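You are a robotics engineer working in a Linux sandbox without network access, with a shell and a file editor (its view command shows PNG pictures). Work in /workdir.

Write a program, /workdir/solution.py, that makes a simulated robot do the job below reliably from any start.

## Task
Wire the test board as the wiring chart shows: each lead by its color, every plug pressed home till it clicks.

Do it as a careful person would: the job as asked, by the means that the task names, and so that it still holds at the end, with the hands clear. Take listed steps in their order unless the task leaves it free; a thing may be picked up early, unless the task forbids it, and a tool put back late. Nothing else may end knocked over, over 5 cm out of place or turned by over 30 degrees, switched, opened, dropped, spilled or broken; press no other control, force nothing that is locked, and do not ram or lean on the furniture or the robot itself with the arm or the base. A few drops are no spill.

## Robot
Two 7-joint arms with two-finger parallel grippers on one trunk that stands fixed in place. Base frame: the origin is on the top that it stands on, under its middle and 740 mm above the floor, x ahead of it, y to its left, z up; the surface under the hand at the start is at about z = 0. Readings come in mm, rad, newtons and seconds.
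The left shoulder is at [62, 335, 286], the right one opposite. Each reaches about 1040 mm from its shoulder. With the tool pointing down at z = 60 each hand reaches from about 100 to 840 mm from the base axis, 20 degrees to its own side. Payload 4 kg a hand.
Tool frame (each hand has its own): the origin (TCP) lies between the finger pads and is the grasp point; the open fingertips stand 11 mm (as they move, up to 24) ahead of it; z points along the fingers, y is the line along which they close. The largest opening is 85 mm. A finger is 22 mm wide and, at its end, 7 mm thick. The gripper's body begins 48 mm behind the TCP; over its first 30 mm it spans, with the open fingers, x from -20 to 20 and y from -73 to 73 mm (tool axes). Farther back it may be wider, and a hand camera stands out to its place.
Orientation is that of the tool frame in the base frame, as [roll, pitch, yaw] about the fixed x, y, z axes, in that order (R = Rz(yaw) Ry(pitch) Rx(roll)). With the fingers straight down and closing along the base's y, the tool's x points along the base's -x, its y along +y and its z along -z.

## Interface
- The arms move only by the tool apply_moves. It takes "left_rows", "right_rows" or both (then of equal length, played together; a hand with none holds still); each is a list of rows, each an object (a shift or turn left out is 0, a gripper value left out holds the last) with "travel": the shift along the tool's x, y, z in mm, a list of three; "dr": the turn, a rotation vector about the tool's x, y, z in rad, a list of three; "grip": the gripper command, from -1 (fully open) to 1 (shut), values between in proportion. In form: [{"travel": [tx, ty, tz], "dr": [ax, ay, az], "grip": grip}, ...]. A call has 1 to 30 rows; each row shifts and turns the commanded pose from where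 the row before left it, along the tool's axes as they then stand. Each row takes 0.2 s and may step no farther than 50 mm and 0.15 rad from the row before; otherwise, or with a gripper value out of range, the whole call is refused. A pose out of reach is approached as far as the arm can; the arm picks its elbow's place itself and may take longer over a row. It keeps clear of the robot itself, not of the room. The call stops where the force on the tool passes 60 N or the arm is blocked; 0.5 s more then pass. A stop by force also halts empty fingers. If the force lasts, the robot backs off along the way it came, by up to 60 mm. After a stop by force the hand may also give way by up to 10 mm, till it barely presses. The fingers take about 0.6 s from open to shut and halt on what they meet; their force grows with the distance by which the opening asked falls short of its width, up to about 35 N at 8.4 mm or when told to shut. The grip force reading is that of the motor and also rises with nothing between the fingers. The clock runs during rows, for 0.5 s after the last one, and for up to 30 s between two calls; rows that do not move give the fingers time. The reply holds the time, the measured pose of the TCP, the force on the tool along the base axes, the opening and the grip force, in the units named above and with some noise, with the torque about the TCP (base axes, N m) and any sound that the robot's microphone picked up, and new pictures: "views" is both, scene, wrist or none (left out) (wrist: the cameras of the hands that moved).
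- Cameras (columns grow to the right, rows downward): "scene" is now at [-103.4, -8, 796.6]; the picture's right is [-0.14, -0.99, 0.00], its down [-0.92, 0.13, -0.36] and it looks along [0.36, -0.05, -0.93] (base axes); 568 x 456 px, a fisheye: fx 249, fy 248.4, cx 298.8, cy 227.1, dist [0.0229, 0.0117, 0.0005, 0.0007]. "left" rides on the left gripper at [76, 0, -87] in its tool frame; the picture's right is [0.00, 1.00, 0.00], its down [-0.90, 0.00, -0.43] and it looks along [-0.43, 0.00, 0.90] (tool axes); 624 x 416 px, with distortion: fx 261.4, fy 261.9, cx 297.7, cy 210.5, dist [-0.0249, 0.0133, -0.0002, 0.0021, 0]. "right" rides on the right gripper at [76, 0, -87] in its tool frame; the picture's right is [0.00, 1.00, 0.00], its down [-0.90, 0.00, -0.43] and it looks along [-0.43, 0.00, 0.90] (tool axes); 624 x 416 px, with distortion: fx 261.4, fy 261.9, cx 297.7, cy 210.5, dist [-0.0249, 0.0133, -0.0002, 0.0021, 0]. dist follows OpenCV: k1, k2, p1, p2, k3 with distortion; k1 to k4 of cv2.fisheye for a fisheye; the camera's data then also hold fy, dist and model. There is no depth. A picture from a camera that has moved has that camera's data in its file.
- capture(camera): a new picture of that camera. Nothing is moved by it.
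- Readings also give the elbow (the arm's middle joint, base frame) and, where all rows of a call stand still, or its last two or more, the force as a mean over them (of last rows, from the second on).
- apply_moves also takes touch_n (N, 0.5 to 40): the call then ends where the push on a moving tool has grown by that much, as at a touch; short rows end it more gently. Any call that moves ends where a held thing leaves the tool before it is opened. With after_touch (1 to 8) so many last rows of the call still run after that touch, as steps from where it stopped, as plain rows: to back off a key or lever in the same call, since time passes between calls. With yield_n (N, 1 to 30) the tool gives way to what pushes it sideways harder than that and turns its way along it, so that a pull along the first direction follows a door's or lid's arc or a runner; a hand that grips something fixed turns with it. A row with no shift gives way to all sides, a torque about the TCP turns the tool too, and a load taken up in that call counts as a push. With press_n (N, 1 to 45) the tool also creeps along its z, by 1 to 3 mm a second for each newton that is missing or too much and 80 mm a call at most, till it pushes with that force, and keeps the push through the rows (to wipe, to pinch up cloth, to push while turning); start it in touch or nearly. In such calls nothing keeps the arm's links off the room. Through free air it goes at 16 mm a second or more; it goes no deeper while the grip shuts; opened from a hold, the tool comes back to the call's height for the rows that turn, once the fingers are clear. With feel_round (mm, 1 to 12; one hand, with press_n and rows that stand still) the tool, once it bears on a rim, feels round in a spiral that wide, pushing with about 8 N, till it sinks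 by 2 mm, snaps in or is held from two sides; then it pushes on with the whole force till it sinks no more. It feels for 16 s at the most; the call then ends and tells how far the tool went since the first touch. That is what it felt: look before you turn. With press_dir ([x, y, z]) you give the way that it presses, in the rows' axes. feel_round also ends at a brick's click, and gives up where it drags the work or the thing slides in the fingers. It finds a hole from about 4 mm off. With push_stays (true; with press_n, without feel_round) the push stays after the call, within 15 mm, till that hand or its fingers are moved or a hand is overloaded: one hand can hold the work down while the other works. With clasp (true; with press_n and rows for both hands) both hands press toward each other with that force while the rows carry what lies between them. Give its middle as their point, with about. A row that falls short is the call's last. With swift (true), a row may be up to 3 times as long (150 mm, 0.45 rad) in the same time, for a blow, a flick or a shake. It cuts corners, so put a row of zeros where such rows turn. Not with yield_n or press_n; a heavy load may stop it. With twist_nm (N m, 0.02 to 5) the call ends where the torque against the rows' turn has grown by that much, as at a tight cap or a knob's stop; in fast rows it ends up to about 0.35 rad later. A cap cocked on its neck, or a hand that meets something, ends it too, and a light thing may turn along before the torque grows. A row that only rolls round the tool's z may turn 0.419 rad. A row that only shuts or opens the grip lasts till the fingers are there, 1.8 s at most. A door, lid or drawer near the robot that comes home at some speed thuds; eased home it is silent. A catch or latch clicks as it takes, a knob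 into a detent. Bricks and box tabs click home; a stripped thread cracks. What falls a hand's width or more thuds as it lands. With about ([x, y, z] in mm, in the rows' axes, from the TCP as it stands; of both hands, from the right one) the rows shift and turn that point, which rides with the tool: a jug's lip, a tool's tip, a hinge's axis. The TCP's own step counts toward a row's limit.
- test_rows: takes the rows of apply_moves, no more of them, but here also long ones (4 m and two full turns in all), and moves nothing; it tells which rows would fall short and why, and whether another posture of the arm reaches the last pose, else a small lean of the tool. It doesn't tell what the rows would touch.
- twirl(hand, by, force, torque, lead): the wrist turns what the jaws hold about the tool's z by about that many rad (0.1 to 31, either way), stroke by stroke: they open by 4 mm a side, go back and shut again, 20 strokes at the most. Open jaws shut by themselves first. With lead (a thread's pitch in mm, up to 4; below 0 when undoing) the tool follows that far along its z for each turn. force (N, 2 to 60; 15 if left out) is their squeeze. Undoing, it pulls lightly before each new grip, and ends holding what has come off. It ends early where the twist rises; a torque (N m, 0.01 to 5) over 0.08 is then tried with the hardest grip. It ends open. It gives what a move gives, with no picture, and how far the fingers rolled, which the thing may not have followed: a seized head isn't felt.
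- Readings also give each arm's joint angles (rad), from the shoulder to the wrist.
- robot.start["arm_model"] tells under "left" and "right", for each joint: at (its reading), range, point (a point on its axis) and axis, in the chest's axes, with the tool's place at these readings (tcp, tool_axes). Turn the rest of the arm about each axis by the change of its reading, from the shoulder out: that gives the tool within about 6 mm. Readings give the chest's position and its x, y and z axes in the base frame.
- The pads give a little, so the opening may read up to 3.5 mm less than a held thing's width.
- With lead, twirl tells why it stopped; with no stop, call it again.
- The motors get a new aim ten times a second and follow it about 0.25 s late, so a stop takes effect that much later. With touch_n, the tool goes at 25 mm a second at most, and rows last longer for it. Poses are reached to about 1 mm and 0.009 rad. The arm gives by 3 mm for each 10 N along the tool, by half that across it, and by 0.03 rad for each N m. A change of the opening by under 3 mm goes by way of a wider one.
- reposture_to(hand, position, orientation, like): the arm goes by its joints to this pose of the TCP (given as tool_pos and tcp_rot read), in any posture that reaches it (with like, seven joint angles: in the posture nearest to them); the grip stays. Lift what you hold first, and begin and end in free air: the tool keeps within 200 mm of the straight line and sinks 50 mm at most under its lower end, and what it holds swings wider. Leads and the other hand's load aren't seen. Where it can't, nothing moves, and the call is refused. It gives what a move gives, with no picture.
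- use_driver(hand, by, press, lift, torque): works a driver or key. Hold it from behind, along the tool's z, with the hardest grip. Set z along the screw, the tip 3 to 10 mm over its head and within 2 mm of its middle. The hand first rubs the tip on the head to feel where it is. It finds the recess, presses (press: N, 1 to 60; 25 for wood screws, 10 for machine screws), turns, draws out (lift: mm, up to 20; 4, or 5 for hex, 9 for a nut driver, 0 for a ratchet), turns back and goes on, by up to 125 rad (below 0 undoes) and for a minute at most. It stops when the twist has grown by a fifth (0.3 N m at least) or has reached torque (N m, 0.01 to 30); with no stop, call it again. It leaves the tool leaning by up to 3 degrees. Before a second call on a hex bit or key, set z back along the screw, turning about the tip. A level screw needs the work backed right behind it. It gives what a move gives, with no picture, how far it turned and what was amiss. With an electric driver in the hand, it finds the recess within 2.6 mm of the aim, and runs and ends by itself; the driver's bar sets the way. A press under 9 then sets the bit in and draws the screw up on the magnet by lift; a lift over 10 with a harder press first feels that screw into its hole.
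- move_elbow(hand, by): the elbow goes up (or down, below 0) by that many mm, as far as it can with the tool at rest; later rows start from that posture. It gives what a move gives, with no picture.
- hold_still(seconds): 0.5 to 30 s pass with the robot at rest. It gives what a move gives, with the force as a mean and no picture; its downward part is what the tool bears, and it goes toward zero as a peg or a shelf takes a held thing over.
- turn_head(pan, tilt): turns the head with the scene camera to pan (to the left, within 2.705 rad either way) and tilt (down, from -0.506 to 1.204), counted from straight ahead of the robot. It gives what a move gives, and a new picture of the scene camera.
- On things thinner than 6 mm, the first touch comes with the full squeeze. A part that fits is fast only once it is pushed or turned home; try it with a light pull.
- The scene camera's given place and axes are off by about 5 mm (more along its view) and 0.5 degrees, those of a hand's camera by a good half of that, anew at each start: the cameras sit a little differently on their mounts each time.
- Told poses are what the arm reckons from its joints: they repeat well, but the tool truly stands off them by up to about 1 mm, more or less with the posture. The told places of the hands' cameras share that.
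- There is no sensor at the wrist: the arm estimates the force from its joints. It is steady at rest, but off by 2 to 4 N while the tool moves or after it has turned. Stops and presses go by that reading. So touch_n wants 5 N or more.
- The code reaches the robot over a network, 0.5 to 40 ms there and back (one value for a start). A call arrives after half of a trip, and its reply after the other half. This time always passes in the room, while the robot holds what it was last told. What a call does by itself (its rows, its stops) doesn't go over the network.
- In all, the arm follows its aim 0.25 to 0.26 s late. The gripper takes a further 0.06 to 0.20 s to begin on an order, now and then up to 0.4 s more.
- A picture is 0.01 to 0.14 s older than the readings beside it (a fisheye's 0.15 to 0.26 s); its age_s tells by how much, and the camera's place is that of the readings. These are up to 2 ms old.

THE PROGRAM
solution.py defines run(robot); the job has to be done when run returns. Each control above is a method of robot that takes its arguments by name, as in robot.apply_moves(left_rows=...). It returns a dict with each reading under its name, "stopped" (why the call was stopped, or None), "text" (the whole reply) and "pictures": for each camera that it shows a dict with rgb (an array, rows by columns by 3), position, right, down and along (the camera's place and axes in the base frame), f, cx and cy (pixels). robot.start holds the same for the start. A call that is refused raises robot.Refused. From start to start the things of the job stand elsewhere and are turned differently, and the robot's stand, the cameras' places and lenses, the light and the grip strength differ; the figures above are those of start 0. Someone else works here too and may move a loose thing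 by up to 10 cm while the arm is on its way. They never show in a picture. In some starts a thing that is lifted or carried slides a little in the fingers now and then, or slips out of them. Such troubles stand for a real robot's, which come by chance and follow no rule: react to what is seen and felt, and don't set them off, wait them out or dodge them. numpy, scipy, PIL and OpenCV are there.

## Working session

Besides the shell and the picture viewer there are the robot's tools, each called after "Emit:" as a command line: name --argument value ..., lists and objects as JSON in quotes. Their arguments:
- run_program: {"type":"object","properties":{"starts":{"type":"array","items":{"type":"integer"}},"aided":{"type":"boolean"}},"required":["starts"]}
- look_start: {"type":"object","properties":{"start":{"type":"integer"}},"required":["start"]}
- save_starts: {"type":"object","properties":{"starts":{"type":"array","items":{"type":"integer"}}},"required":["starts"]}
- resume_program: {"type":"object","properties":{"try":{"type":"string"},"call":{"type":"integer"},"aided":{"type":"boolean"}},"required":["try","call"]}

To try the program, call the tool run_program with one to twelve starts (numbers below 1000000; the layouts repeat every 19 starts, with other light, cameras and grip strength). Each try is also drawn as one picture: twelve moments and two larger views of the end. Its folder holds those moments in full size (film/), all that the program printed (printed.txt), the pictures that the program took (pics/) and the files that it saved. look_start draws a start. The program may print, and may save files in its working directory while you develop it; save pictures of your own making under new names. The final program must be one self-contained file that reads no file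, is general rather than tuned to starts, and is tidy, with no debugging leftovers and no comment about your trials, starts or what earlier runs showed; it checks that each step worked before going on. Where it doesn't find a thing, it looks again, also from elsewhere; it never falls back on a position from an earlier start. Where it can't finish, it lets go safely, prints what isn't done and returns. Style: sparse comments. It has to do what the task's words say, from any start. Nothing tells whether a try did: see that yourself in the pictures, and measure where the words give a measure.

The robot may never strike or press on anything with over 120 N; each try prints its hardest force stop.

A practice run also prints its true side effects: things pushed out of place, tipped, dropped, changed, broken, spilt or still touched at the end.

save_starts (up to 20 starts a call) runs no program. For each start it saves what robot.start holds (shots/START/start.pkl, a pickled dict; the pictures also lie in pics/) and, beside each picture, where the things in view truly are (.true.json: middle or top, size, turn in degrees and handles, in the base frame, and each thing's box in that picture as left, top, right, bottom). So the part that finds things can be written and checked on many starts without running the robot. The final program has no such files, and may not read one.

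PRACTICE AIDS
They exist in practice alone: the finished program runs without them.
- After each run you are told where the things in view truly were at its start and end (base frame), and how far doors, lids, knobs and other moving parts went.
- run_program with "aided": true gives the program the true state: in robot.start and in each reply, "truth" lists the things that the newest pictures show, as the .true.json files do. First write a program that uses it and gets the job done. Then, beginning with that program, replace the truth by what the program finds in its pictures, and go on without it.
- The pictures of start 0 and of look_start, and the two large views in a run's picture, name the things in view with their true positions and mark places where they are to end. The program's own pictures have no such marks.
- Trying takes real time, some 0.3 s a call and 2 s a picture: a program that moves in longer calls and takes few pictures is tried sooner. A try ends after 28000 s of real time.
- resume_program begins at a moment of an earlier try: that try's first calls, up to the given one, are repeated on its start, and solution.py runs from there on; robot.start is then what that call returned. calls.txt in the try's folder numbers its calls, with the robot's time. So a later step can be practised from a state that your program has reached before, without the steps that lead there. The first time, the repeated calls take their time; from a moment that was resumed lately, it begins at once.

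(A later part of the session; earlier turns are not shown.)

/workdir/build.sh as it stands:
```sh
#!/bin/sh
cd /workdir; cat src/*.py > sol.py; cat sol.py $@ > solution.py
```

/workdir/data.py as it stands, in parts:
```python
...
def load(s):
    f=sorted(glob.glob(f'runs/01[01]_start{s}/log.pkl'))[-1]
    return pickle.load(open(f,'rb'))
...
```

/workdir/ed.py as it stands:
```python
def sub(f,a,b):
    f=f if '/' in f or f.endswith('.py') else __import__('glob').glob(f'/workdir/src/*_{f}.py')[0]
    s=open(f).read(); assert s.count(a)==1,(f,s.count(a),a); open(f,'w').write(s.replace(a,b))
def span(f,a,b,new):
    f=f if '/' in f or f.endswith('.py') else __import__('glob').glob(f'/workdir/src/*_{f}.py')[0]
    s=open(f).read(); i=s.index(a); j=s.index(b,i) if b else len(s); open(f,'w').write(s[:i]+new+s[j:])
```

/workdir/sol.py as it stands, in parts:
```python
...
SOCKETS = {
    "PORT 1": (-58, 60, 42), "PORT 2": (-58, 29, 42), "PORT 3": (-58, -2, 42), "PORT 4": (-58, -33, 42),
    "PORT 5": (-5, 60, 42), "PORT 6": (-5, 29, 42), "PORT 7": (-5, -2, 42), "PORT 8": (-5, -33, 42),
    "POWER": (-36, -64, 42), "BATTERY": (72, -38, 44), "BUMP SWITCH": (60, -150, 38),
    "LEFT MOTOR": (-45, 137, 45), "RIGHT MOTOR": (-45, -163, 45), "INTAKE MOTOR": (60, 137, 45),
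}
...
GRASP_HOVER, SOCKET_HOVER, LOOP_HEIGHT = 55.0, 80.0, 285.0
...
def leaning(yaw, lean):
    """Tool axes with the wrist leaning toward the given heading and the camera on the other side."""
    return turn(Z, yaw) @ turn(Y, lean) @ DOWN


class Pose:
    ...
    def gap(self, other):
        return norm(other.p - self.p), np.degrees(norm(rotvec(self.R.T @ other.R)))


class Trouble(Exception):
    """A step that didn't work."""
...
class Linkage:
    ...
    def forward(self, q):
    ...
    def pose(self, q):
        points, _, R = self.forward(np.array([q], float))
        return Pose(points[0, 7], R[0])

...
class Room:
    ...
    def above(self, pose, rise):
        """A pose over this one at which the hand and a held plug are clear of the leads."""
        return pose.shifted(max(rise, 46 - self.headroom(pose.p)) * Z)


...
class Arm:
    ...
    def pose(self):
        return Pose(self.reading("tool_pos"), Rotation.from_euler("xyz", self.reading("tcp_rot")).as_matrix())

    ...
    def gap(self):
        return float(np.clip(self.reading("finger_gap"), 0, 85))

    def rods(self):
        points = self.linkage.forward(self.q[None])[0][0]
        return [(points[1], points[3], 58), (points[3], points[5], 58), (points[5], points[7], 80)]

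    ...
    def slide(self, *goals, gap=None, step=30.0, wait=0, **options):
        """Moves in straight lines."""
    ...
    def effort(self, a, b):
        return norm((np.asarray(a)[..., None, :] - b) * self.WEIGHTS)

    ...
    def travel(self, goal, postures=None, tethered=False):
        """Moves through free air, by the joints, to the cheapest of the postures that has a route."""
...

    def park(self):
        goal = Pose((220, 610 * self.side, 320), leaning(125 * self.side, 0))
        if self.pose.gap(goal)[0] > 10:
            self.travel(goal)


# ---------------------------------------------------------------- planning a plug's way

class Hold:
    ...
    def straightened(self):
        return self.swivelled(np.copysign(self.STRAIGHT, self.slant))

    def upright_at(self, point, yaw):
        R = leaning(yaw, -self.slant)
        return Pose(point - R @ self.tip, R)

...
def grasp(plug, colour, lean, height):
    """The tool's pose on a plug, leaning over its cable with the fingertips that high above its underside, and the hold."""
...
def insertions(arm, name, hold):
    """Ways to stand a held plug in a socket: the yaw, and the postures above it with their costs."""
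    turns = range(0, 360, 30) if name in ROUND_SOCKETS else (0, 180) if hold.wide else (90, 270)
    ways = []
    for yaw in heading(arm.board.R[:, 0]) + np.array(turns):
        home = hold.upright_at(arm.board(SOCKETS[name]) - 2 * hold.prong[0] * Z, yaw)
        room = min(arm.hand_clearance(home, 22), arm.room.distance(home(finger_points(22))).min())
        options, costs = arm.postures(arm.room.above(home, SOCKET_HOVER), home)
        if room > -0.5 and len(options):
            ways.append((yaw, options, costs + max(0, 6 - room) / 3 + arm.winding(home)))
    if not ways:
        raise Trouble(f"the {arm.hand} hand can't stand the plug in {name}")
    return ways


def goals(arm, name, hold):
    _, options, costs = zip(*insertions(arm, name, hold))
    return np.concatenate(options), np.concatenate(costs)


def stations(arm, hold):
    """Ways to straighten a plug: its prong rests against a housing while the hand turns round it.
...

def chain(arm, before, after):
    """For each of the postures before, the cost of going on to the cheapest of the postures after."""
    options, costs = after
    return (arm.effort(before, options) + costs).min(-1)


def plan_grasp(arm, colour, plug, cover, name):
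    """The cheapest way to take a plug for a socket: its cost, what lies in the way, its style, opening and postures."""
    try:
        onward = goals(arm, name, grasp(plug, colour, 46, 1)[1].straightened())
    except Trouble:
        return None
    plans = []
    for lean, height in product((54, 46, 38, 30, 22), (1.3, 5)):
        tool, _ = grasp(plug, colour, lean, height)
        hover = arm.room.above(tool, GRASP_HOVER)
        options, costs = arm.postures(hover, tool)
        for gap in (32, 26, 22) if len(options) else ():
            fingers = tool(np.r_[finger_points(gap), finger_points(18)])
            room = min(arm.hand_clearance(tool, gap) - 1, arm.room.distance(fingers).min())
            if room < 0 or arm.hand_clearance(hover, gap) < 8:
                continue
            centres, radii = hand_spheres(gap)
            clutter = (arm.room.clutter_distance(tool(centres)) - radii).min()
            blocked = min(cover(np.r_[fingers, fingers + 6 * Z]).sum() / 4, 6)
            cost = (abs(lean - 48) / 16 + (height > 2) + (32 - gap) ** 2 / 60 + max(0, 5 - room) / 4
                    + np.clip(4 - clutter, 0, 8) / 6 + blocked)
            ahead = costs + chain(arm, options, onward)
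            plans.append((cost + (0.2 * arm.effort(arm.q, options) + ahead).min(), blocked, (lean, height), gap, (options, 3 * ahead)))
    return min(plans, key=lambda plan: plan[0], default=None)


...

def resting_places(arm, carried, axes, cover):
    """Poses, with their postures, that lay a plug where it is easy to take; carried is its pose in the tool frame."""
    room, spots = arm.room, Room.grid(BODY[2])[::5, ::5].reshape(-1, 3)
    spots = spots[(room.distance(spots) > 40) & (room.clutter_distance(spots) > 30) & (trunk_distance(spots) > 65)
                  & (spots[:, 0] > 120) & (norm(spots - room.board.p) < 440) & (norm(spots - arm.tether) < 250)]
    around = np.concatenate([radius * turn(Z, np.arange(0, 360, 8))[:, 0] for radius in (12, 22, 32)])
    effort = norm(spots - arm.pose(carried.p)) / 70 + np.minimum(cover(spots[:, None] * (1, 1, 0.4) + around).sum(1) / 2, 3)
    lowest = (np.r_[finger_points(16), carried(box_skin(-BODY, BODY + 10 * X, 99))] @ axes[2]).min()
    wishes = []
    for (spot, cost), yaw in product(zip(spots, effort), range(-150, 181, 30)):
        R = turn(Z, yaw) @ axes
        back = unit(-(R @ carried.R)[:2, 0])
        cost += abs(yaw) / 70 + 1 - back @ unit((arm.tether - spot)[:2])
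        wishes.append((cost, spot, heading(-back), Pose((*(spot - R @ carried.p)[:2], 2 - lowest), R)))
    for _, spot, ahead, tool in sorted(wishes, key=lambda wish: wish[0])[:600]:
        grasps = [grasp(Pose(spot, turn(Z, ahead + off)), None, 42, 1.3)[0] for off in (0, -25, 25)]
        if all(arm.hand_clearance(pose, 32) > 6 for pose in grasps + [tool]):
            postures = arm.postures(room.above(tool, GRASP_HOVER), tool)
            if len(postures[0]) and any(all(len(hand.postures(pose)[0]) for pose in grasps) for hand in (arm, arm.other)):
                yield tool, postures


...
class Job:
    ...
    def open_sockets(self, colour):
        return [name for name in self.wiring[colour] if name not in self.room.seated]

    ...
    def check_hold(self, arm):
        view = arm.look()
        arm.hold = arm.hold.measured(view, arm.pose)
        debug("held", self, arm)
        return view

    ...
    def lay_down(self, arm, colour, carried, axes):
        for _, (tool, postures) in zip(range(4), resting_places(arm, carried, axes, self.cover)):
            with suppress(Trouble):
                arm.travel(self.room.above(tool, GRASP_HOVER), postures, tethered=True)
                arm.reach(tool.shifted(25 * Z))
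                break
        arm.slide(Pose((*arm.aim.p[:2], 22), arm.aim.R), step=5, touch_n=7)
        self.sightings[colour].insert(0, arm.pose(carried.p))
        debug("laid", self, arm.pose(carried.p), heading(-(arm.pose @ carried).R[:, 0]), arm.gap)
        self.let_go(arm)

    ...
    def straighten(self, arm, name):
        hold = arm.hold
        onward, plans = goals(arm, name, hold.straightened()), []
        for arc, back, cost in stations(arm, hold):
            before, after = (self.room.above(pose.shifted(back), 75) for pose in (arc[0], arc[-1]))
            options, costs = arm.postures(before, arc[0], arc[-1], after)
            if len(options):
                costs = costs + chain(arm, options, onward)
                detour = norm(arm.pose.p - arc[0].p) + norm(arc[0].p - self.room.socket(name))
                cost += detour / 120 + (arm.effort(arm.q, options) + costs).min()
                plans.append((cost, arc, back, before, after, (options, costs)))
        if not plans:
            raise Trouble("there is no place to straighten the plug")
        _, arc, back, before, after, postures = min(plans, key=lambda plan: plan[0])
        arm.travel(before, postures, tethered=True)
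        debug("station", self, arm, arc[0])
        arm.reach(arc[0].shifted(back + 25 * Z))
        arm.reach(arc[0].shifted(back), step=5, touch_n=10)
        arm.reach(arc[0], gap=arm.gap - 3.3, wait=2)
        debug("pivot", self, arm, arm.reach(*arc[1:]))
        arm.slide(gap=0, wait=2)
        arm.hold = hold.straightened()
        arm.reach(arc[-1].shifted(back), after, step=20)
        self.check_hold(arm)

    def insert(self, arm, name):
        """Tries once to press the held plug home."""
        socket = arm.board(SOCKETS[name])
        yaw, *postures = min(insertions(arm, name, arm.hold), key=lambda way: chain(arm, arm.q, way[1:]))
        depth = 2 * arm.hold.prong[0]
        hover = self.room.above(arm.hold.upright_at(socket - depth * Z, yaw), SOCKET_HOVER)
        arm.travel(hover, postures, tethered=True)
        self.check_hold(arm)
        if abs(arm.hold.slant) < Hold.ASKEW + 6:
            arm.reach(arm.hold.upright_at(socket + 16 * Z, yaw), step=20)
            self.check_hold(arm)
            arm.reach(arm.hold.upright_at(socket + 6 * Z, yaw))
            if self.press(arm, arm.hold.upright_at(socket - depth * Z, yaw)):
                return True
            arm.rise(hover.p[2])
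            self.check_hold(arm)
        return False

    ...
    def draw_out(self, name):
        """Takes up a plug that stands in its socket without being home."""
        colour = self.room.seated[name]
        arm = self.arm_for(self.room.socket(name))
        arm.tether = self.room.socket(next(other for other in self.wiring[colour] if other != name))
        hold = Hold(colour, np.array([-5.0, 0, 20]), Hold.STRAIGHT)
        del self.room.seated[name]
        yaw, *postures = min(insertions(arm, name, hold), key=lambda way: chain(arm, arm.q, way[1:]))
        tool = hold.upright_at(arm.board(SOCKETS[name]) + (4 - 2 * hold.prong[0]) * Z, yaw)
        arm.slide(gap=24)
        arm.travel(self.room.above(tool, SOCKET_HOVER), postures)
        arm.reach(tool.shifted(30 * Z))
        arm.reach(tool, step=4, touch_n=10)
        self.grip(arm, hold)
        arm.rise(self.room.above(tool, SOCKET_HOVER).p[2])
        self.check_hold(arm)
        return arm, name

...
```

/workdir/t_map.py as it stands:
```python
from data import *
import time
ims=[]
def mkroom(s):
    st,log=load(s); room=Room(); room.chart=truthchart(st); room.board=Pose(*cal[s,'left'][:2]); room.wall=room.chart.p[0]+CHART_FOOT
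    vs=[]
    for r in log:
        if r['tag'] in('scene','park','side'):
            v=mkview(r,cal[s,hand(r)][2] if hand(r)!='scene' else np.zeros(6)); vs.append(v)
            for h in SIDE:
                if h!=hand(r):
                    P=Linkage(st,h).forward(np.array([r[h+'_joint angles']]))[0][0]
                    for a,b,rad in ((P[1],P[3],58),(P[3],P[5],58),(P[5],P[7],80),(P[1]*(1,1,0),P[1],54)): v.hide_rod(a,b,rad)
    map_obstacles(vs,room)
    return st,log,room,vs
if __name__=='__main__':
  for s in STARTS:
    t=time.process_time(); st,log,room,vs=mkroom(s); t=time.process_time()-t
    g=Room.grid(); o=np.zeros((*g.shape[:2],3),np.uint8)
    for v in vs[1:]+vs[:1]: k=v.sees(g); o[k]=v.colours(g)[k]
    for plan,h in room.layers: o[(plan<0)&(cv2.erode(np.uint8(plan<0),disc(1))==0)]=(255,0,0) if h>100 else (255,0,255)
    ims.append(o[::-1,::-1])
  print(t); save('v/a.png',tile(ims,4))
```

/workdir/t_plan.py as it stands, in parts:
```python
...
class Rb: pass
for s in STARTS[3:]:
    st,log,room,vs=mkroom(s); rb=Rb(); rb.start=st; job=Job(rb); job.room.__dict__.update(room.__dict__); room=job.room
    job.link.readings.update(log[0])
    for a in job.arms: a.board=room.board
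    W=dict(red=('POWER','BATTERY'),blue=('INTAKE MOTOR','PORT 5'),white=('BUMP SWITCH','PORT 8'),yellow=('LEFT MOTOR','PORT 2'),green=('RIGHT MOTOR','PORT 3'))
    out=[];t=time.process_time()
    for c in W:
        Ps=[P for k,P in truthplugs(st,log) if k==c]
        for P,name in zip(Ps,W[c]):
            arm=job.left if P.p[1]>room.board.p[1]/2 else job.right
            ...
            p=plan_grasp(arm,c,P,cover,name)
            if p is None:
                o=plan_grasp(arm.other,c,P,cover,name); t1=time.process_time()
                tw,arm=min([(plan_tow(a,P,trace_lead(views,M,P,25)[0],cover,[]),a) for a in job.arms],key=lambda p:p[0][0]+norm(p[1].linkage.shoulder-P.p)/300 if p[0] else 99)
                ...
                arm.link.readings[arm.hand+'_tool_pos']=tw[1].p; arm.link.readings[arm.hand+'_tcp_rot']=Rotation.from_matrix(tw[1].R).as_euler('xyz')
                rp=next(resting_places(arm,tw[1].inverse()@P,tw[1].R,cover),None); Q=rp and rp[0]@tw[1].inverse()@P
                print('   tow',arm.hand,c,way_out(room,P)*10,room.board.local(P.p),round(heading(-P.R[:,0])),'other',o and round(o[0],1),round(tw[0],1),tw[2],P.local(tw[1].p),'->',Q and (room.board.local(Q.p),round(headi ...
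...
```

```bash
cd /workdir && python3 - <<'E'
from ed import *
span('arm','    def park(',None,'''    def park(self):
        """Waits at its own side, with the elbow out of the other arm's way."""
        goal = Pose((200, 630 * self.side, 320), leaning(125 * self.side, 0))
        if self.pose.gap(goal)[0] > 10:
            options, costs = self.postures(goal)
            elbows = self.linkage.forward(options)[0][:, 3]
            self.travel(goal, (options, costs + abs(elbows[:, 0] - 20) / 25))
''')
sub('plan','def resting_places(arm, carried, axes, cover):','def resting_places(arm, carried, axes, cover, takers):')
sub('plan','for hand in (arm, arm.other)','for hand in takers')
sub('plan','''    if not ways:
        raise Trouble(f"the {arm.hand} hand can't stand the plug in {name}")
    return ways


def goals(arm, name, hold):
    _, options, costs = zip(*insertions(arm, name, hold))
    return np.concatenate(options), np.concatenate(costs)
''','''    return ways


def usual_insertions(arm, name, colour):
    return insertions(arm, name, grasp(Pose((0, 0, 0)), colour, 46, 1)[1].straightened())
''')
sub('plan','''def chain(arm, before, after):
    """For each of the postures before, the cost of going on to the cheapest of the postures after."""
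    options, costs = after
    return (arm.effort(before, options) + costs).min(-1)''','''def chain(arm, postures, ways):
    """For each posture, the cost of going on to the cheapest of these insertions."""
    return np.min([(arm.effort(postures, options) + costs).min(-1) for _, options, costs in ways], 0)''')
sub('plan','''    try:
        onward = goals(arm, name, grasp(plug, colour, 46, 1)[1].straightened())
    except Trouble:
        return None
    plans = []
    for lean, height in product((54, 46, 38, 30, 22), (1.3, 5)):''','''    onward, plans = usual_insertions(arm, name, colour), []
    for lean, height in product((54, 46, 38, 30, 22), (1.3, 5)) if onward else ():''')
sub('plan','[:600]','[:2000]')
sub('job','''        onward, plans = goals(arm, name, hold.straightened()), []
        for arc, back, cost in stations(arm, hold):''','''        onward, plans = insertions(arm, name, hold.straightened()), []
        for arc, back, cost in stations(arm, hold) if onward else ():''')
sub('job','raise Trouble("there is no place to straighten the plug")','raise Trouble(f"the plug can\'t be stood upright for {name}")')
sub('job','''    def insert(self, arm, name):
        """Tries once to press the held plug home."""
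        socket = arm.board(SOCKETS[name])
        yaw, *postures = min(insertions(arm, name, arm.hold), key=lambda way: chain(arm, arm.q, way[1:]))
        depth = 2 * arm.hold.prong[0]
        hover = self.room.above(arm.hold.upright_at(socket - depth * Z, yaw), SOCKET_HOVER)
        arm.travel(hover, postures, tethered=True)
        self.check_hold(arm)
''','''    def hover(self, arm, name, hold):
        """Goes above a socket and gives the hand's yaw there."""
        ways = insertions(arm, name, hold)
        if not ways:
            raise Trouble(f"the {arm.hand} hand can't get at {name}")
        yaw, *postures = min(ways, key=lambda way: chain(arm, arm.q, [way]))
        home = hold.upright_at(arm.board(SOCKETS[name]) - 2 * hold.prong[0] * Z, yaw)
        arm.travel(self.room.above(home, SOCKET_HOVER), postures, tethered=bool(arm.hold))
        return yaw

    def insert(self, arm, name):
        """Tries once to press the held plug home."""
        socket, depth = arm.board(SOCKETS[name]), 2 * arm.hold.prong[0]
        yaw, hover = self.hover(arm, name, arm.hold), arm.aim
        self.check_hold(arm)
''')
sub('job','''        yaw, *postures = min(insertions(arm, name, hold), key=lambda way: chain(arm, arm.q, way[1:]))
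        tool = hold.upright_at(arm.board(SOCKETS[name]) + (4 - 2 * hold.prong[0]) * Z, yaw)
        arm.slide(gap=24)
        arm.travel(self.room.above(tool, SOCKET_HOVER), postures)
''','''        arm.slide(gap=24)
        tool = hold.upright_at(arm.board(SOCKETS[name]) + (4 - 2 * hold.prong[0]) * Z, self.hover(arm, name, hold))
''')
sub('job','''        for _, (tool, postures) in zip(range(4), resting_places(arm, carried, axes, self.cover)):''','''        arm.other.tether = arm.tether
        takers = [hand for hand in self.arms if all(usual_insertions(hand, name, colour) for name in self.open_sockets(colour))]
        for _, (tool, postures) in zip(range(4), resting_places(arm, carried, axes, self.cover, takers or self.arms)):''')
s=open('t_plan.py').read()
s=s.replace("    for a in job.arms: a.board=room.board\n","""    for a in job.arms:
        a.board=room.board
        def tv(goal,po,a=a): a.link.readings[a.hand+'_joint angles']=po[0][po[1].argmin()]
        a.travel=tv; a.park()
    print(s,room.board.p,job.left.rods()[0][1],job.left.q*57)
""").replace("tw[1].R,cover)","tw[1].R,cover,[a for a in job.arms if usual_insertions(a,name,c)])").replace('STARTS[3:]','(5,6,9,10)').replace("if p is None:\n","if p is None and (p:=plan_grasp(arm.other,c,P,cover,name)): arm=arm.other; out.append('OTHER')\n            if p is None:\n").replace('in (6,)','in (6,10)')
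open('t_plan.py','w').write(s)
import json,glob
print([(s,[t['centre'][:2] for t in json.load(open(glob.glob(f'shots/{s}/pics/*scene.true.json')[0]))['things'] if 'board' in t['name']]) for s in range(19)])
E
./build.sh dbg.py; python3 t_plan.py; python3 -c "
import pickle; print(pickle.load(open('boards.pkl','rb')))" | cut -c1-1500
```

```text
[(0, []), (1, []), (2, []), (3, []), (4, []), (5, []), (6, []), (7, []), (8, []), (9, []), (10, []), (11, []), (12, []), (13, []), (14, []), (15, []), (16, []), (17, []), (18, [])]
5 [359.  81.  -0.] [ 28. 377. 703.] [-115.    8.  -57.   99.    7.   76.  111.]
5 r:2.4/b0/38/1/32/s42 r:2.7/b0/38/1/32/s38 b:3.3/b0/46/1/32/s41 b:1.6/b0/46/1/32/s39 w:3.8/b1/46/1/32/s35 w:2.1/b0/46/1/32/s35 y:4.1/b0/38/1/32/s21 y:3.3/b0/22/1/32/s18 g:3.3/b0/46/1/32/s25 g:2.5/b0/46/1/32/s17 12
6 [260. -69.  -0.] [ 28. 377. 703.] [-115.    8.  -57.   99.    7.   76.  111.]
   tow right white [10.  0.  0.] [-188. -391.    8.] 32 other None 1.7 25 [ 9. -3. 23.] -> (array([ -60., -331.,   10.]), 62) 1
   tow left green [  3. -10.   0.] [-160. -138.    7.] -38 other None 2.4 25 [ 1.  0. 25.] -> (array([  -0., -251.,    9.]), -38) 1
6 r:3.2/b0/38/1/32/s43 r:2.3/b0/46/1/32/s44 b:4.5/b0/46/1/32/s44 b:2.7/b0/46/1/32/s36 w:NONE w:3.2/b0/54/1/32/s37 y:1.9/b0/46/1/32/s27 y:4.6/b0/46/1/22/s22 OTHER g:5.9/b0/30/1/32/s9 g:NONE 13
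       [260. -69.  -0.] 7 1 POWER 12,8, BATTER 12,12, INTAKE 2,2, PORT 5 2,2, BUMP S 2,2, PORT 8 2,2, LEFT M 2,2, PORT 2 2,2, RIGHT  2,0, PORT 3 2,2,
       [260. -69.  -0.] 7 0 POWER 12,8, BATTER 12,12, INTAKE 2,2, PORT 5 2,2, BUMP S 2,2, PORT 8 2,2, LEFT M 2,2, PORT 2 2,2, RIGHT  2,0, PORT 3 2,2,
       [260. -69.  -0.] 20 1 POWER 10,6, BATTER 12,11, INTAKE 2,2, PORT 5 2,2, BUMP S 2,1, PORT 8 1,1, LEFT M 2,2, PORT 2 1,1, RIGHT  1,1, PORT 3 2,2,
       [260. -69.  -0.] 20 0 POWER 10,6, BATTER 12,11, INTAKE 2,2, PORT 5 2,2, BUMP S 1,2, PORT 8 1,1, LEFT M 1,2, PORT 2 2,1, RIGHT  2,1, PORT 3 2,1,
9 [310. -70.  -1.] [ 28. 377. 703.] [-115.    8.  -57.   99.    7.   76.  111.]
   tow right green [  0. -10.   0.] [ -28. -220.    8.] 14 other None 4.9 0 [ 0.  3. 32.] -> (array([-111., -290.,   10.]), -16) 1
9 r:2.2/b0/46/1/32/s42 r:2.4/b0/46/1/32/s41 b:3.9/b0/46/1/32/s44 b:2.1/b0/46/1/32/s39 w:3.0/b0/46/1/32/s28 w:2.2/b0/46/1/32/s28 y:10.3/b6/46/1/32/s29 y:8.7/b6/46/1/32/s22 g:NONE g:3.5/b0/38/1/32/s8 12
10 [361.  79.  -1.] [ 28. 377. 703.] [-115.    8.  -57.   99.    7.   76.  111.]
   tow right green [  0. -10.   0.] [ -15. -222.    8.] 30 other None 4.6 0 [ 2.  2. 31.] -> (array([ -61., -279.,   10.]), 30) 2
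10 r:1.9/b0/46/1/32/s52 r:2.3/b0/46/1/32/s48 b:2.5/b0/46/1/32/s44 b:1.7/b0/46/1/32/s39 w:3.2/b0/46/1/32/s35 w:2.0/b0/46/1/32/s35 y:3.2/b0/46/1/32/s29 y:1.5/b0/46/1/32/s25 g:NONE g:3.8/b0/30/1/32/s7 14
       [361.  79.  -1.] 7 1 POWER 12,12, BATTER 12,12, INTAKE 2,2, PORT 5 2,2, BUMP S 2,2, PORT 8 2,2, LEFT M 2,2, PORT 2 2,2, RIGHT  2,2, PORT 3 2,2,
       [361.  79.  -1.] 7 0 POWER 12,12, BATTER 12,12, INTAKE 2,2, PORT 5 2,2, BUMP S 2,2, PORT 8 2,2, LEFT M 2,2, PORT 2 2,2, RIGHT  2,2, PORT 3 2,2,
       [361.  79.  -1.] 20 1 POWER 10,10, BATTER 9,9, INTAKE 1,1, PORT 5 2,2, BUMP S 1,1, PORT 8 1,1, LEFT M 1,2, PORT 2 2,2, RIGHT  2,2, PORT 3 2,2,
       [361.  79.  -1.] 20 0 POWER 10,10, BATTER 9,9, INTAKE 2,1, PORT 5 2,2, BUMP S 2,2, PORT 8 1,1, LEFT M 2,1, PORT 2 2,2, RIGHT  2,2, PORT 3 2,2,
{0: ((358.0, -20.0, np.float64(-1.0)), [612.0, -21.0, 3.0]), 1: ((358.0, -8.0, np.float64(1.0)), [608.0, -5.0, -4.0]), 2: ((362.0, -28.0, np.float64(-1.0)), [591.0, -142.0, -8.0]), 3: ((354.0, -16.0, np.float64(0.0)), [606.0, 21.0, -1.0]), 4: ((360.0, 82.0, np.float64(0.0)), [609.0, 88.0, 4.0]), 5: ((358.0, 82.0, np.float64(-1.0)), [580.0, 8.0, 4.0]), 6: ((260.0, -76.0, np.float64(-1.0)), [517.0, -125.0, 0.0]), 7: ((356.0, -22.0, np.float64(0.0)), [615.0, -119.0, -3.0]), 8: ((350.0, 80.0, np.float64(-2.0)), [614.0, 118.0, 0.0]), 9: ((314.0, -74.0, np.float64(0.0)), [524.0, -48.0, 1.0]), 10: ((354.0, 80.0, np.float64(-1.0)), [587.0, 156.0, -4.0]), 11: ((360.0, 24.0, np.float64(-2.0)), [608.0, -27.0, 1.0]), 12: ((356.0, 86.0, np.float64(1.0)), [598.0, 129.0, -5.0]), 13: ((358.0, 76.0, np.float64(0.0)), [591.0, 160.0, -3.0]), 14: ((352.0, -24.0, np.float64(-1.0)), [592.0, -113.0, 7.0]), 15: ((350.0, 82.0, np.float64(1.0)), [608.0, 73.0, 4.0]), 16: ((362.0, 78.0, np.float64(0.0)), [600.0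, 68.0, 1.0]), 17: ((354.0, 84.0, np.float64(0.0)), [610.0, 52.0, 4.0]), 18: ((350.0, 88.0, np.float64(1.0)), [602.0, 32.0, 6.0])}
```

```bash
cd /workdir && wc -l src/* && cat src/a_head.py src/b_kin.py src/c_cam.py
```

```text
  115 src/a_head.py
  192 src/b_kin.py
  104 src/c_cam.py
  121 src/d_board.py
  103 src/d_chart.py
  171 src/d_plug.py
  258 src/e_arm.py
  187 src/f_plan.py
  425 src/g_job.py
 1676 total
"""Wires the test board as its chart shows. Lengths are in mm, angles in degrees unless said otherwise."""
from contextlib import suppress
from itertools import product

import cv2
import numpy as np
from PIL import Image, ImageDraw, ImageFont
from scipy import ndimage
from scipy.optimize import least_squares, linear_sum_assignment
from scipy.spatial import cKDTree
from scipy.spatial.transform import Rotation

X, Y, Z = np.eye(3)
DOWN = np.diag([-1.0, 1.0, -1.0])
SIDE = {"left": 1, "right": -1}

# The board's parts, from its middle: x away from the robot, y to the left, z above the table.
BOARD_SIZE = np.array([220.0, 410.0, 12.0])
SOCKETS = {
    "PORT 1": (-58, 60, 42), "PORT 2": (-58, 29, 42), "PORT 3": (-58, -2, 42), "PORT 4": (-58, -33, 42),
    "PORT 5": (-5, 60, 42), "PORT 6": (-5, 29, 42), "PORT 7": (-5, -2, 42), "PORT 8": (-5, -33, 42),
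    "POWER": (-36, -64, 42), "BATTERY": (72, -38, 44), "BUMP SWITCH": (60, -150, 38),
    "LEFT MOTOR": (-45, 137, 45), "RIGHT MOTOR": (-45, -163, 45), "INTAKE MOTOR": (60, 137, 45),
}
PORTS, DEVICES = list(SOCKETS)[:9], list(SOCKETS)[9:]
ROUND_SOCKETS = ("POWER", "BATTERY")
SOCKET_MOUTH = np.array([9.2, 13.2])
LABELS, LABEL_SIZE = [(x, y) for x in (-81, 24) for y in (-150, 150)], np.array([15.0, 78.0])
HOUSINGS = [  # middle, size, height of the top; the last one is the bump switch with its button
    ((-36, 0), (94, 158), 42), ((72, 0), (44, 110), 44), ((-45, 149), (36, 60), 45),
    ((-45, -151), (36, 60), 45), ((60, 149), (36, 60), 45), ((66, -150), (48, 50), 38),
]

# The chart, from the middle of its lower edge: y to the left, z up its face.
CHART_SIZE, CHART_LEAN, CHART_FOOT = np.array([420.0, 300.0]), 30, 195
CHART_ROWS = 226.0 - 49 * np.arange(5)
CHART_ICON = (38, -80)
COLOURS = ("red", "yellow", "green", "blue", "white")

# A plug's frame: the origin in the middle of its body, x toward its tip, y across its width.
BODY = np.array([12.0, 8.0, 7.0])
BLADE = np.array([6.0, 6.0, 4.0])
PIN = np.array([4.5, 2.5, 2.5])
ROUND_LEAD = "red"

ALONG_TOOL = np.array([[0, 0, 1.0], [0, -1, 0], [1, 0, 0]])
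LEAD_LENGTH = 420.0

GRASP_HOVER, SOCKET_HOVER, LOOP_HEIGHT = 55.0, 80.0, 285.0


def turn(axis, degrees):
    return Rotation.from_rotvec(np.multiply.outer(np.radians(degrees), axis)).as_matrix()


def rotvec(matrix):
    return Rotation.from_matrix(matrix).as_rotvec()


def spin(vector):
    return Rotation.from_rotvec(vector).as_matrix()


def norm(v):
    return np.linalg.norm(v, axis=-1)


def unit(v):
    return v / np.maximum(norm(v), 1e-9)[..., None]


def heading(v):
    return np.degrees(np.arctan2(v[1], v[0]))


def leaning(yaw, lean):
    """Tool axes with the wrist leaning toward the given heading and the camera on the other side."""
    return turn(Z, yaw) @ turn(Y, lean) @ DOWN


class Pose:
    def __init__(self, p, R=np.eye(3)):
        self.p, self.R = np.array(p, float), np.array(R, float)

    def __call__(self, points):
        return np.asarray(points, float) @ self.R.T + self.p

    def __matmul__(self, other):
        return Pose(self(other.p), self.R @ other.R)

    def local(self, points):
        return (np.asarray(points, float) - self.p) @ self.R

    def inverse(self):
        return Pose(-self.p @ self.R, self.R.T)

    def shifted(self, by):
        return Pose(self.p + by, self.R)

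    def nudged(self, step):
        return self @ Pose(step[:3], spin(step[3:6]))

    def toward(self, other, share):
        return Pose(self.p + share * (other.p - self.p), self.R @ spin(share * rotvec(self.R.T @ other.R)))

    def gap(self, other):
        return norm(other.p - self.p), np.degrees(norm(rotvec(self.R.T @ other.R)))


class Trouble(Exception):
    """A step that didn't work."""


class Slip(Exception):
    """The lead has left the fingers."""


# ---------------------------------------------------------------- arms and obstacles

class Linkage:
    """Kinematics of one arm, for many postures at once. Joint angles are in rad."""

    def __init__(self, start, hand):
        model = start["arm_model"][hand]
        chest = Pose(start["chest position"], np.array(start["chest axes"]).T)
        self.side = SIDE[hand]
        self.low, self.high = np.array(model["range"]).T
        self.points = chest(model["point"] + [model["tcp"]])
        self.axes = unit(np.array(model["axis"]) @ chest.R.T)
        self.tool = Rotation.from_matrix(chest.R @ np.array(model["tool_axes"]).T).as_matrix()
        self.points, self.axes, self.tool = (a[0] for a in self.forward(-np.array([model["at"]])))
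        self.shoulder = np.r_[self.points[0, :2], self.points[1, 2]]
        self.upper, self.fore, self.hand = np.diff(self.points[[1, 3, 5, 7], 2])
        self.signs = np.sign(self.axes[:, 1] + self.axes[:, 2])

    def forward(self, q):
        R = np.broadcast_to(np.eye(3), (len(q), 3, 3))
        points, axes = [np.broadcast_to(self.points[0], (len(q), 3))], []
        for j in range(7):
            axes.append(R @ self.axes[j])
            R = R @ spin(q[:, j, None] * self.axes[j])
            points.append(points[-1] + R @ (self.points[j + 1] - self.points[j]))
        return np.stack(points, 1), np.stack(axes, 1), R @ self.tool

    def pose(self, q):
        points, _, R = self.forward(np.array([q], float))
        return Pose(points[0, 7], R[0])

    def postures(self, pose, swivels):
        """Joint angles for a pose, with the elbow swung outward from the top by each swivel, and which of them exist."""
        reach = pose.p - self.hand * pose.R[:, 2] - self.shoulder
        far, along = norm(reach), unit(reach)
        if not 245 < far < self.upper + self.fore - 8:
            return np.zeros((len(swivels), 7)), np.zeros(len(swivels), bool)
        ahead = (self.upper ** 2 - self.fore ** 2 + far ** 2) / (2 * far)
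        out = turn(along, -self.side * np.asarray(swivels, float)) @ unit(Z - along[2] * along)
        elbow = ahead * along + np.sqrt(self.upper ** 2 - ahead ** 2) * out

        def aim(frame, direction):
            d = np.einsum("nij,ni->nj", frame, np.broadcast_to(direction, elbow.shape))
            a, b = np.arctan2(d[:, 1], d[:, 0]), np.arccos(np.clip(d[:, 2], -1, 1))
            return [a, b], frame @ turn(Z, np.degrees(a)) @ turn(Y, np.degrees(b))

        q, frame = [], np.broadcast_to(np.eye(3), (len(swivels), 3, 3))
        for direction in (unit(elbow), unit(reach - elbow), pose.R[:, 2]):
            pair, frame = aim(frame, direction)
            q += pair
        rest = frame.transpose(0, 2, 1) @ pose.R @ self.tool.T
        q = np.stack(q + [np.arctan2(rest[:, 1, 0], rest[:, 0, 0])], 1) * self.signs
        for _ in range(4):
            points, axes, R = self.forward(q)
            miss = np.c_[(pose.p - points[:, 7]) / 300, rotvec(pose.R @ R.transpose(0, 2, 1))]
            J = np.concatenate([np.cross(axes, points[:, 7:] - points[:, :7]) / 300, axes], 2)
            q = q + (J @ np.linalg.solve(J.transpose(0, 2, 1) @ J + 1e-4 * np.eye(6), miss[..., None]))[..., 0]
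        q = (q + np.pi) % (2 * np.pi) - np.pi
        return q, norm(miss) < 0.003

    def slack(self, q):
        return np.minimum(q - self.low, self.high - q).min(-1)

    def spheres(self, q):
        """Centres along the upper arm, the forearm and the wrist."""
        points = self.forward(q)[0]
        share = np.linspace(0, 1, 7)[1:, None]
        return np.concatenate([points[:, None, a] + share * (points[:, None, b] - points[:, None, a])
                               for a, b in ((1, 3), (3, 5))], 1)


def box_distance(points, pose, half):
    d = np.abs(pose.local(points)) - half
    return norm(np.maximum(d, 0)) + np.minimum(d.max(-1), 0)


def rod_distance(points, a, b):
    a, b = np.asarray(a, float), np.asarray(b, float)
    share = np.clip((points - a) @ (b - a) / ((b - a) @ (b - a)), 0, 1)
    return norm(points - a - share[..., None] * (b - a))


def box_skin(low, high, step):
    grid = np.stack(np.meshgrid(*[np.linspace(a, b, int(np.ceil((b - a) / step)) + 1) for a, b in zip(low, high)]), -1)
    grid = grid.reshape(-1, 3)
    return grid[((grid == low) | (grid == high)).any(1)]


def finger_reach(gap):
    return np.sqrt(57.0 ** 2 - (gap / 2 - 5) ** 2) - 32.7


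def hand_boxes(gap):
    """Opposite corners of the fingertips (the first two boxes), the linkage and the housing, in the tool frame."""
    tip, half = finger_reach(gap), gap / 2
    one = np.array([[[-11, half, tip - 24], [11, half + 8, tip]],
                    [[-11, half, tip - 38], [11, half + 14, tip - 24]],
                    [[-14, half - gap / 8, tip - 62], [14, half + 32, tip - 38]],
                    [[-20, 0, -98], [20, max(66, half + 32), min(tip - 62, -44)]]], float)
    both = np.stack([one, np.sort(one * [1, -1, 1], axis=1)], 1).reshape(-1, 2, 3)
    return np.r_[both, [[[-55, -22, -123], [-30, 22, -81]]]]


def finger_points(gap):
    return np.concatenate([box_skin(*box, 4) for box in hand_boxes(gap)[:2]])


def hand_spheres(gap):
    """The hand behind its fingertips, the cameras and the wrist, as centres and radii in the tool frame."""
    skin = np.concatenate([box_skin(*box, 16) for box in hand_boxes(gap)[2:]])
    balls = [(0, 0, z, 46) for z in range(-130, -290, -26)] + [(0, 0, -309, 64), (82, 0, -99, 24), (55, 0, -113, 8)]
    balls = np.array(balls + [(52, y, z, 28) for y in (-28, 0, 28) for z in (-165, -190)], float)
    return np.r_[skin, balls[:, :3]], np.r_[np.zeros(len(skin)), balls[:, 3]]


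def housing_distance(points):
    return np.min([box_distance(points, Pose((*middle, 0)), (size[0] / 2, size[1] / 2, top))
                   for middle, size, top in HOUSINGS], 0)


def trunk_distance(points):
    return np.min([rod_distance(points, (-5, 0, 100), (-110, 0, 790)) - 26, norm(points - (-110, 0, 810)) - 80,
                   box_distance(points, Pose((-25, 0, 95)), (108, 30, 12)),
                   rod_distance(points, (0, 0, -20), (0, 0, 20)) - 66]
                  + [rod_distance(points, (60, y, 0), (60, y, 286)) - 55 for y in (-330, 330)], 0)


class Room:
    """The obstacles seen so far."""
    TALL, LOW = 265.0, 40.0
    CELL, CORNER, CELLS = 4.0, np.array([-100.0, -900.0]), (250, 450)

    def __init__(self):
        self.board = self.chart = None
        self.wall = np.inf
        self.tall = self.low = np.full(self.CELLS, 1e3)
        self.seated = {}

    @classmethod
    def grid(cls, z=0.0):
        i, j = np.indices(cls.CELLS)
        return np.stack([cls.CORNER[0] + cls.CELL * i, cls.CORNER[1] + cls.CELL * j, np.full(i.shape, z)], -1)

    @classmethod
    def plan_distance(cls, plan, height, points):
        where = np.moveaxis((points[..., :2] - cls.CORNER) / cls.CELL, -1, 0)
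        aside, above = ndimage.map_coordinates(plan, where, order=1, mode="nearest"), points[..., 2] - height
        return np.where((aside > 0) & (above > 0), np.hypot(aside, above), np.maximum(aside, above))

    def clutter_distance(self, points):
        return self.plan_distance(self.low, self.LOW, points)

    def socket(self, name):
        return self.board(SOCKETS[name])

    def board_distance(self, points):
        local = self.board.local(points)
        return np.minimum(housing_distance(local), box_distance(points, self.board, BOARD_SIZE * (0.5, 0.5, 1)))

    def chart_distance(self, points):
        local = self.chart.local(points)
        x, y, z = np.moveaxis(local, -1, 0)
        return np.max([abs(y) - CHART_SIZE[0] / 2, -local @ turn(Y, CHART_LEAN)[:, 0], z - self.TALL, x - CHART_FOOT], 0)

    def distance(self, points):
        """To the nearest thing that stands on the table or behind it."""
        near = [self.wall - points[..., 0]]
        if self.board is None or self.chart is None:
            return np.minimum(near[0], points[..., 2] - self.TALL)
        near += [self.board_distance(points), self.chart_distance(points) - 4, self.plan_distance(self.tall, self.TALL, points)]
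        for name in self.seated:
            near.append(box_distance(points, Pose(self.socket(name), self.board.R), (BODY[2], BODY[1], 2 * BODY[0])))
            near.append(rod_distance(points, self.socket(name), self.socket(name) + 38 * Z) - 3)
        return np.min(near, 0)

    def ceiling(self, points):
        """The height up to which leads may lie or arch at these places."""
        heights = [np.full(points.shape[:-1], 45.0)]
        if self.board is not None:
            heights.append(70 - np.maximum(self.board_distance(points * (1, 1, 0)), 0))
        for name in self.seated:
            heights.append(np.interp(norm((points - self.socket(name))[..., :2]), (110, 240), (135, 45)))
        return np.max(heights, 0)

    def headroom(self, points):
        return points[..., 2] - self.ceiling(points)

    def above(self, pose, rise):
        """A pose over this one at which the hand and a held plug are clear of the leads."""
        return pose.shifted(max(rise, 46 - self.headroom(pose.p)) * Z)


# ---------------------------------------------------------------- pictures

class View:
    """A picture with its camera. The mount's error is a shift and a turn in the camera's axes."""

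    def __init__(self, picture, mount=np.zeros(6)):
        axes = np.array([picture["right"], picture["down"], picture["along"]], float).T
        self.told = Pose(picture["position"], Rotation.from_matrix(axes).as_matrix())
        self.pose = self.told.nudged(mount)
        self.rgb = cv2.GaussianBlur(np.asarray(picture["rgb"], np.float32), (0, 0), 0.6)
        self.focal = np.array([picture["f"], picture.get("fy", picture["f"])], float)
        self.centre = np.array([picture["cx"], picture["cy"]], float)
        self.dist = np.array(picture.get("dist", np.zeros(5)), float)
        self.fisheye = picture.get("model") == "fisheye"
        self.open = np.ones(self.rgb.shape[:2], np.float32)

    def project(self, points):
        local, d = self.pose.local(points), self.dist
        x, y = np.moveaxis(np.clip(local[..., :2] / np.maximum(local[..., 2:], 1.0), -8, 8), -1, 0)
        r2 = x * x + y * y + 1e-12
        if self.fisheye:
            t = np.arctan(np.sqrt(r2))
            k = t * np.polyval([*d[::-1], 1], t * t) / np.sqrt(r2)
            return np.stack([x * k, y * k], -1) * self.focal + self.centre
        k = np.polyval([d[4], d[1], d[0], 1], np.minimum(r2, 3.0))
        u = x * k + 2 * d[2] * x * y + d[3] * (r2 + 2 * x * x)
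        v = y * k + 2 * d[3] * x * y + d[2] * (r2 + 2 * y * y)
        return np.stack([u, v], -1) * self.focal + self.centre

    def rays(self, pixels):
        pixels = np.asarray(pixels, float)
        K = np.array([[self.focal[0], 0, self.centre[0]], [0, self.focal[1], self.centre[1]], [0, 0, 1]])
        flat = (cv2.fisheye if self.fisheye else cv2).undistortPoints(pixels.reshape(-1, 1, 2), K, self.dist)[:, 0]
        return unit(np.c_[flat, np.ones(len(flat))] @ self.pose.R.T).reshape(*pixels.shape[:-1], 3)

    def at_height(self, pixels, z):
        rays = self.rays(pixels)
        return self.pose.p + rays * (z - self.pose.p[2]) / np.minimum(rays[..., 2:], -1e-3)

    def scale(self, point):
        """Pixels for each mm at a point."""
        return self.focal[0] / max(self.pose.local(point)[2], 1.0)

    def colours(self, points):
        return sample(self.rgb, self.project(points))

    def sees(self, points):
        return sample(self.open, self.project(points)) > 0.99

    def hide(self, points, rim=2):
        """Marks the pixels that the hull of these points covers."""
        points = points[self.pose.local(points)[:, 2] > 5]
        if len(points) > 2:
            hull = cv2.convexHull(np.int32(np.round(self.project(points))))
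            cv2.fillConvexPoly(self.open, hull, 0)
            cv2.polylines(self.open, [hull], True, 0, max(1, 2 * rim))

    def hide_rod(self, a, b, radius):
        ball = radius * unit(box_skin((-1, -1, -1), (1, 1, 1), 0.7))
        stops = np.linspace(a, b, 5)
        for start, end in zip(stops, stops[1:]):
            if self.pose.local((start + end) / 2)[2] > radius:
                self.hide(np.r_[start + ball, end + ball])


def sample(image, pixels):
    flat = np.float32(pixels).reshape(-1, 2)
    padded = np.resize(flat, (len(flat) // 512 + 1, 512, 2))
    values = cv2.remap(image, padded, None, cv2.INTER_LINEAR).reshape(-1, *image.shape[2:])
    return values[:len(flat)].reshape((*np.shape(pixels)[:-1], *image.shape[2:]))


def ramp(values, zero, one):
    return np.clip((values - zero) / (one - zero), 0, 1).astype(np.float32)


def disc(radius):
    r = int(radius)
    return np.uint8(np.hypot(*np.mgrid[-r:r + 1, -r:r + 1]) <= radius)


def wood(rgb):
    r, g, b = np.moveaxis(np.log(rgb + 8), -1, 0)
    return ramp(r - b, 0.25, 0.42) * ramp(g - b, 0.14, 0.26) * ramp(r - g, 0.0, 0.06)


def find_board(view):
    """The board's rough pose, by matching its bare wood."""
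    grid = Room.grid(BOARD_SIZE[2])
    plan = np.float32((wood(view.colours(grid)) - 0.4) * view.sees(grid))
    patch = np.stack([*np.mgrid[-66:67, -66:67] * Room.CELL, np.zeros((133, 133))], -1)
    best = (0.0, None)
    for yaw in np.arange(-60, 60, 1.0):
        local = (patch @ turn(Z, yaw))[..., :2]
        beyond = (abs(local) - BOARD_SIZE[:2] / 2).max(-1)
        shape = np.float32(2.0 * (beyond < 0) - (beyond < 20))
        for middle, size, _ in HOUSINGS:
            shape[(abs(local - middle) < np.array(size) / 2).all(-1)] = -1
        _, score, _, (j, i) = cv2.minMaxLoc(cv2.filter2D(plan, -1, shape / abs(shape).sum()))
        if score > best[0]:
            best = score, Pose(grid[i, j] * (1, 1, 0), turn(Z, yaw))
    return best[1] if best[0] > 0.15 else None
```

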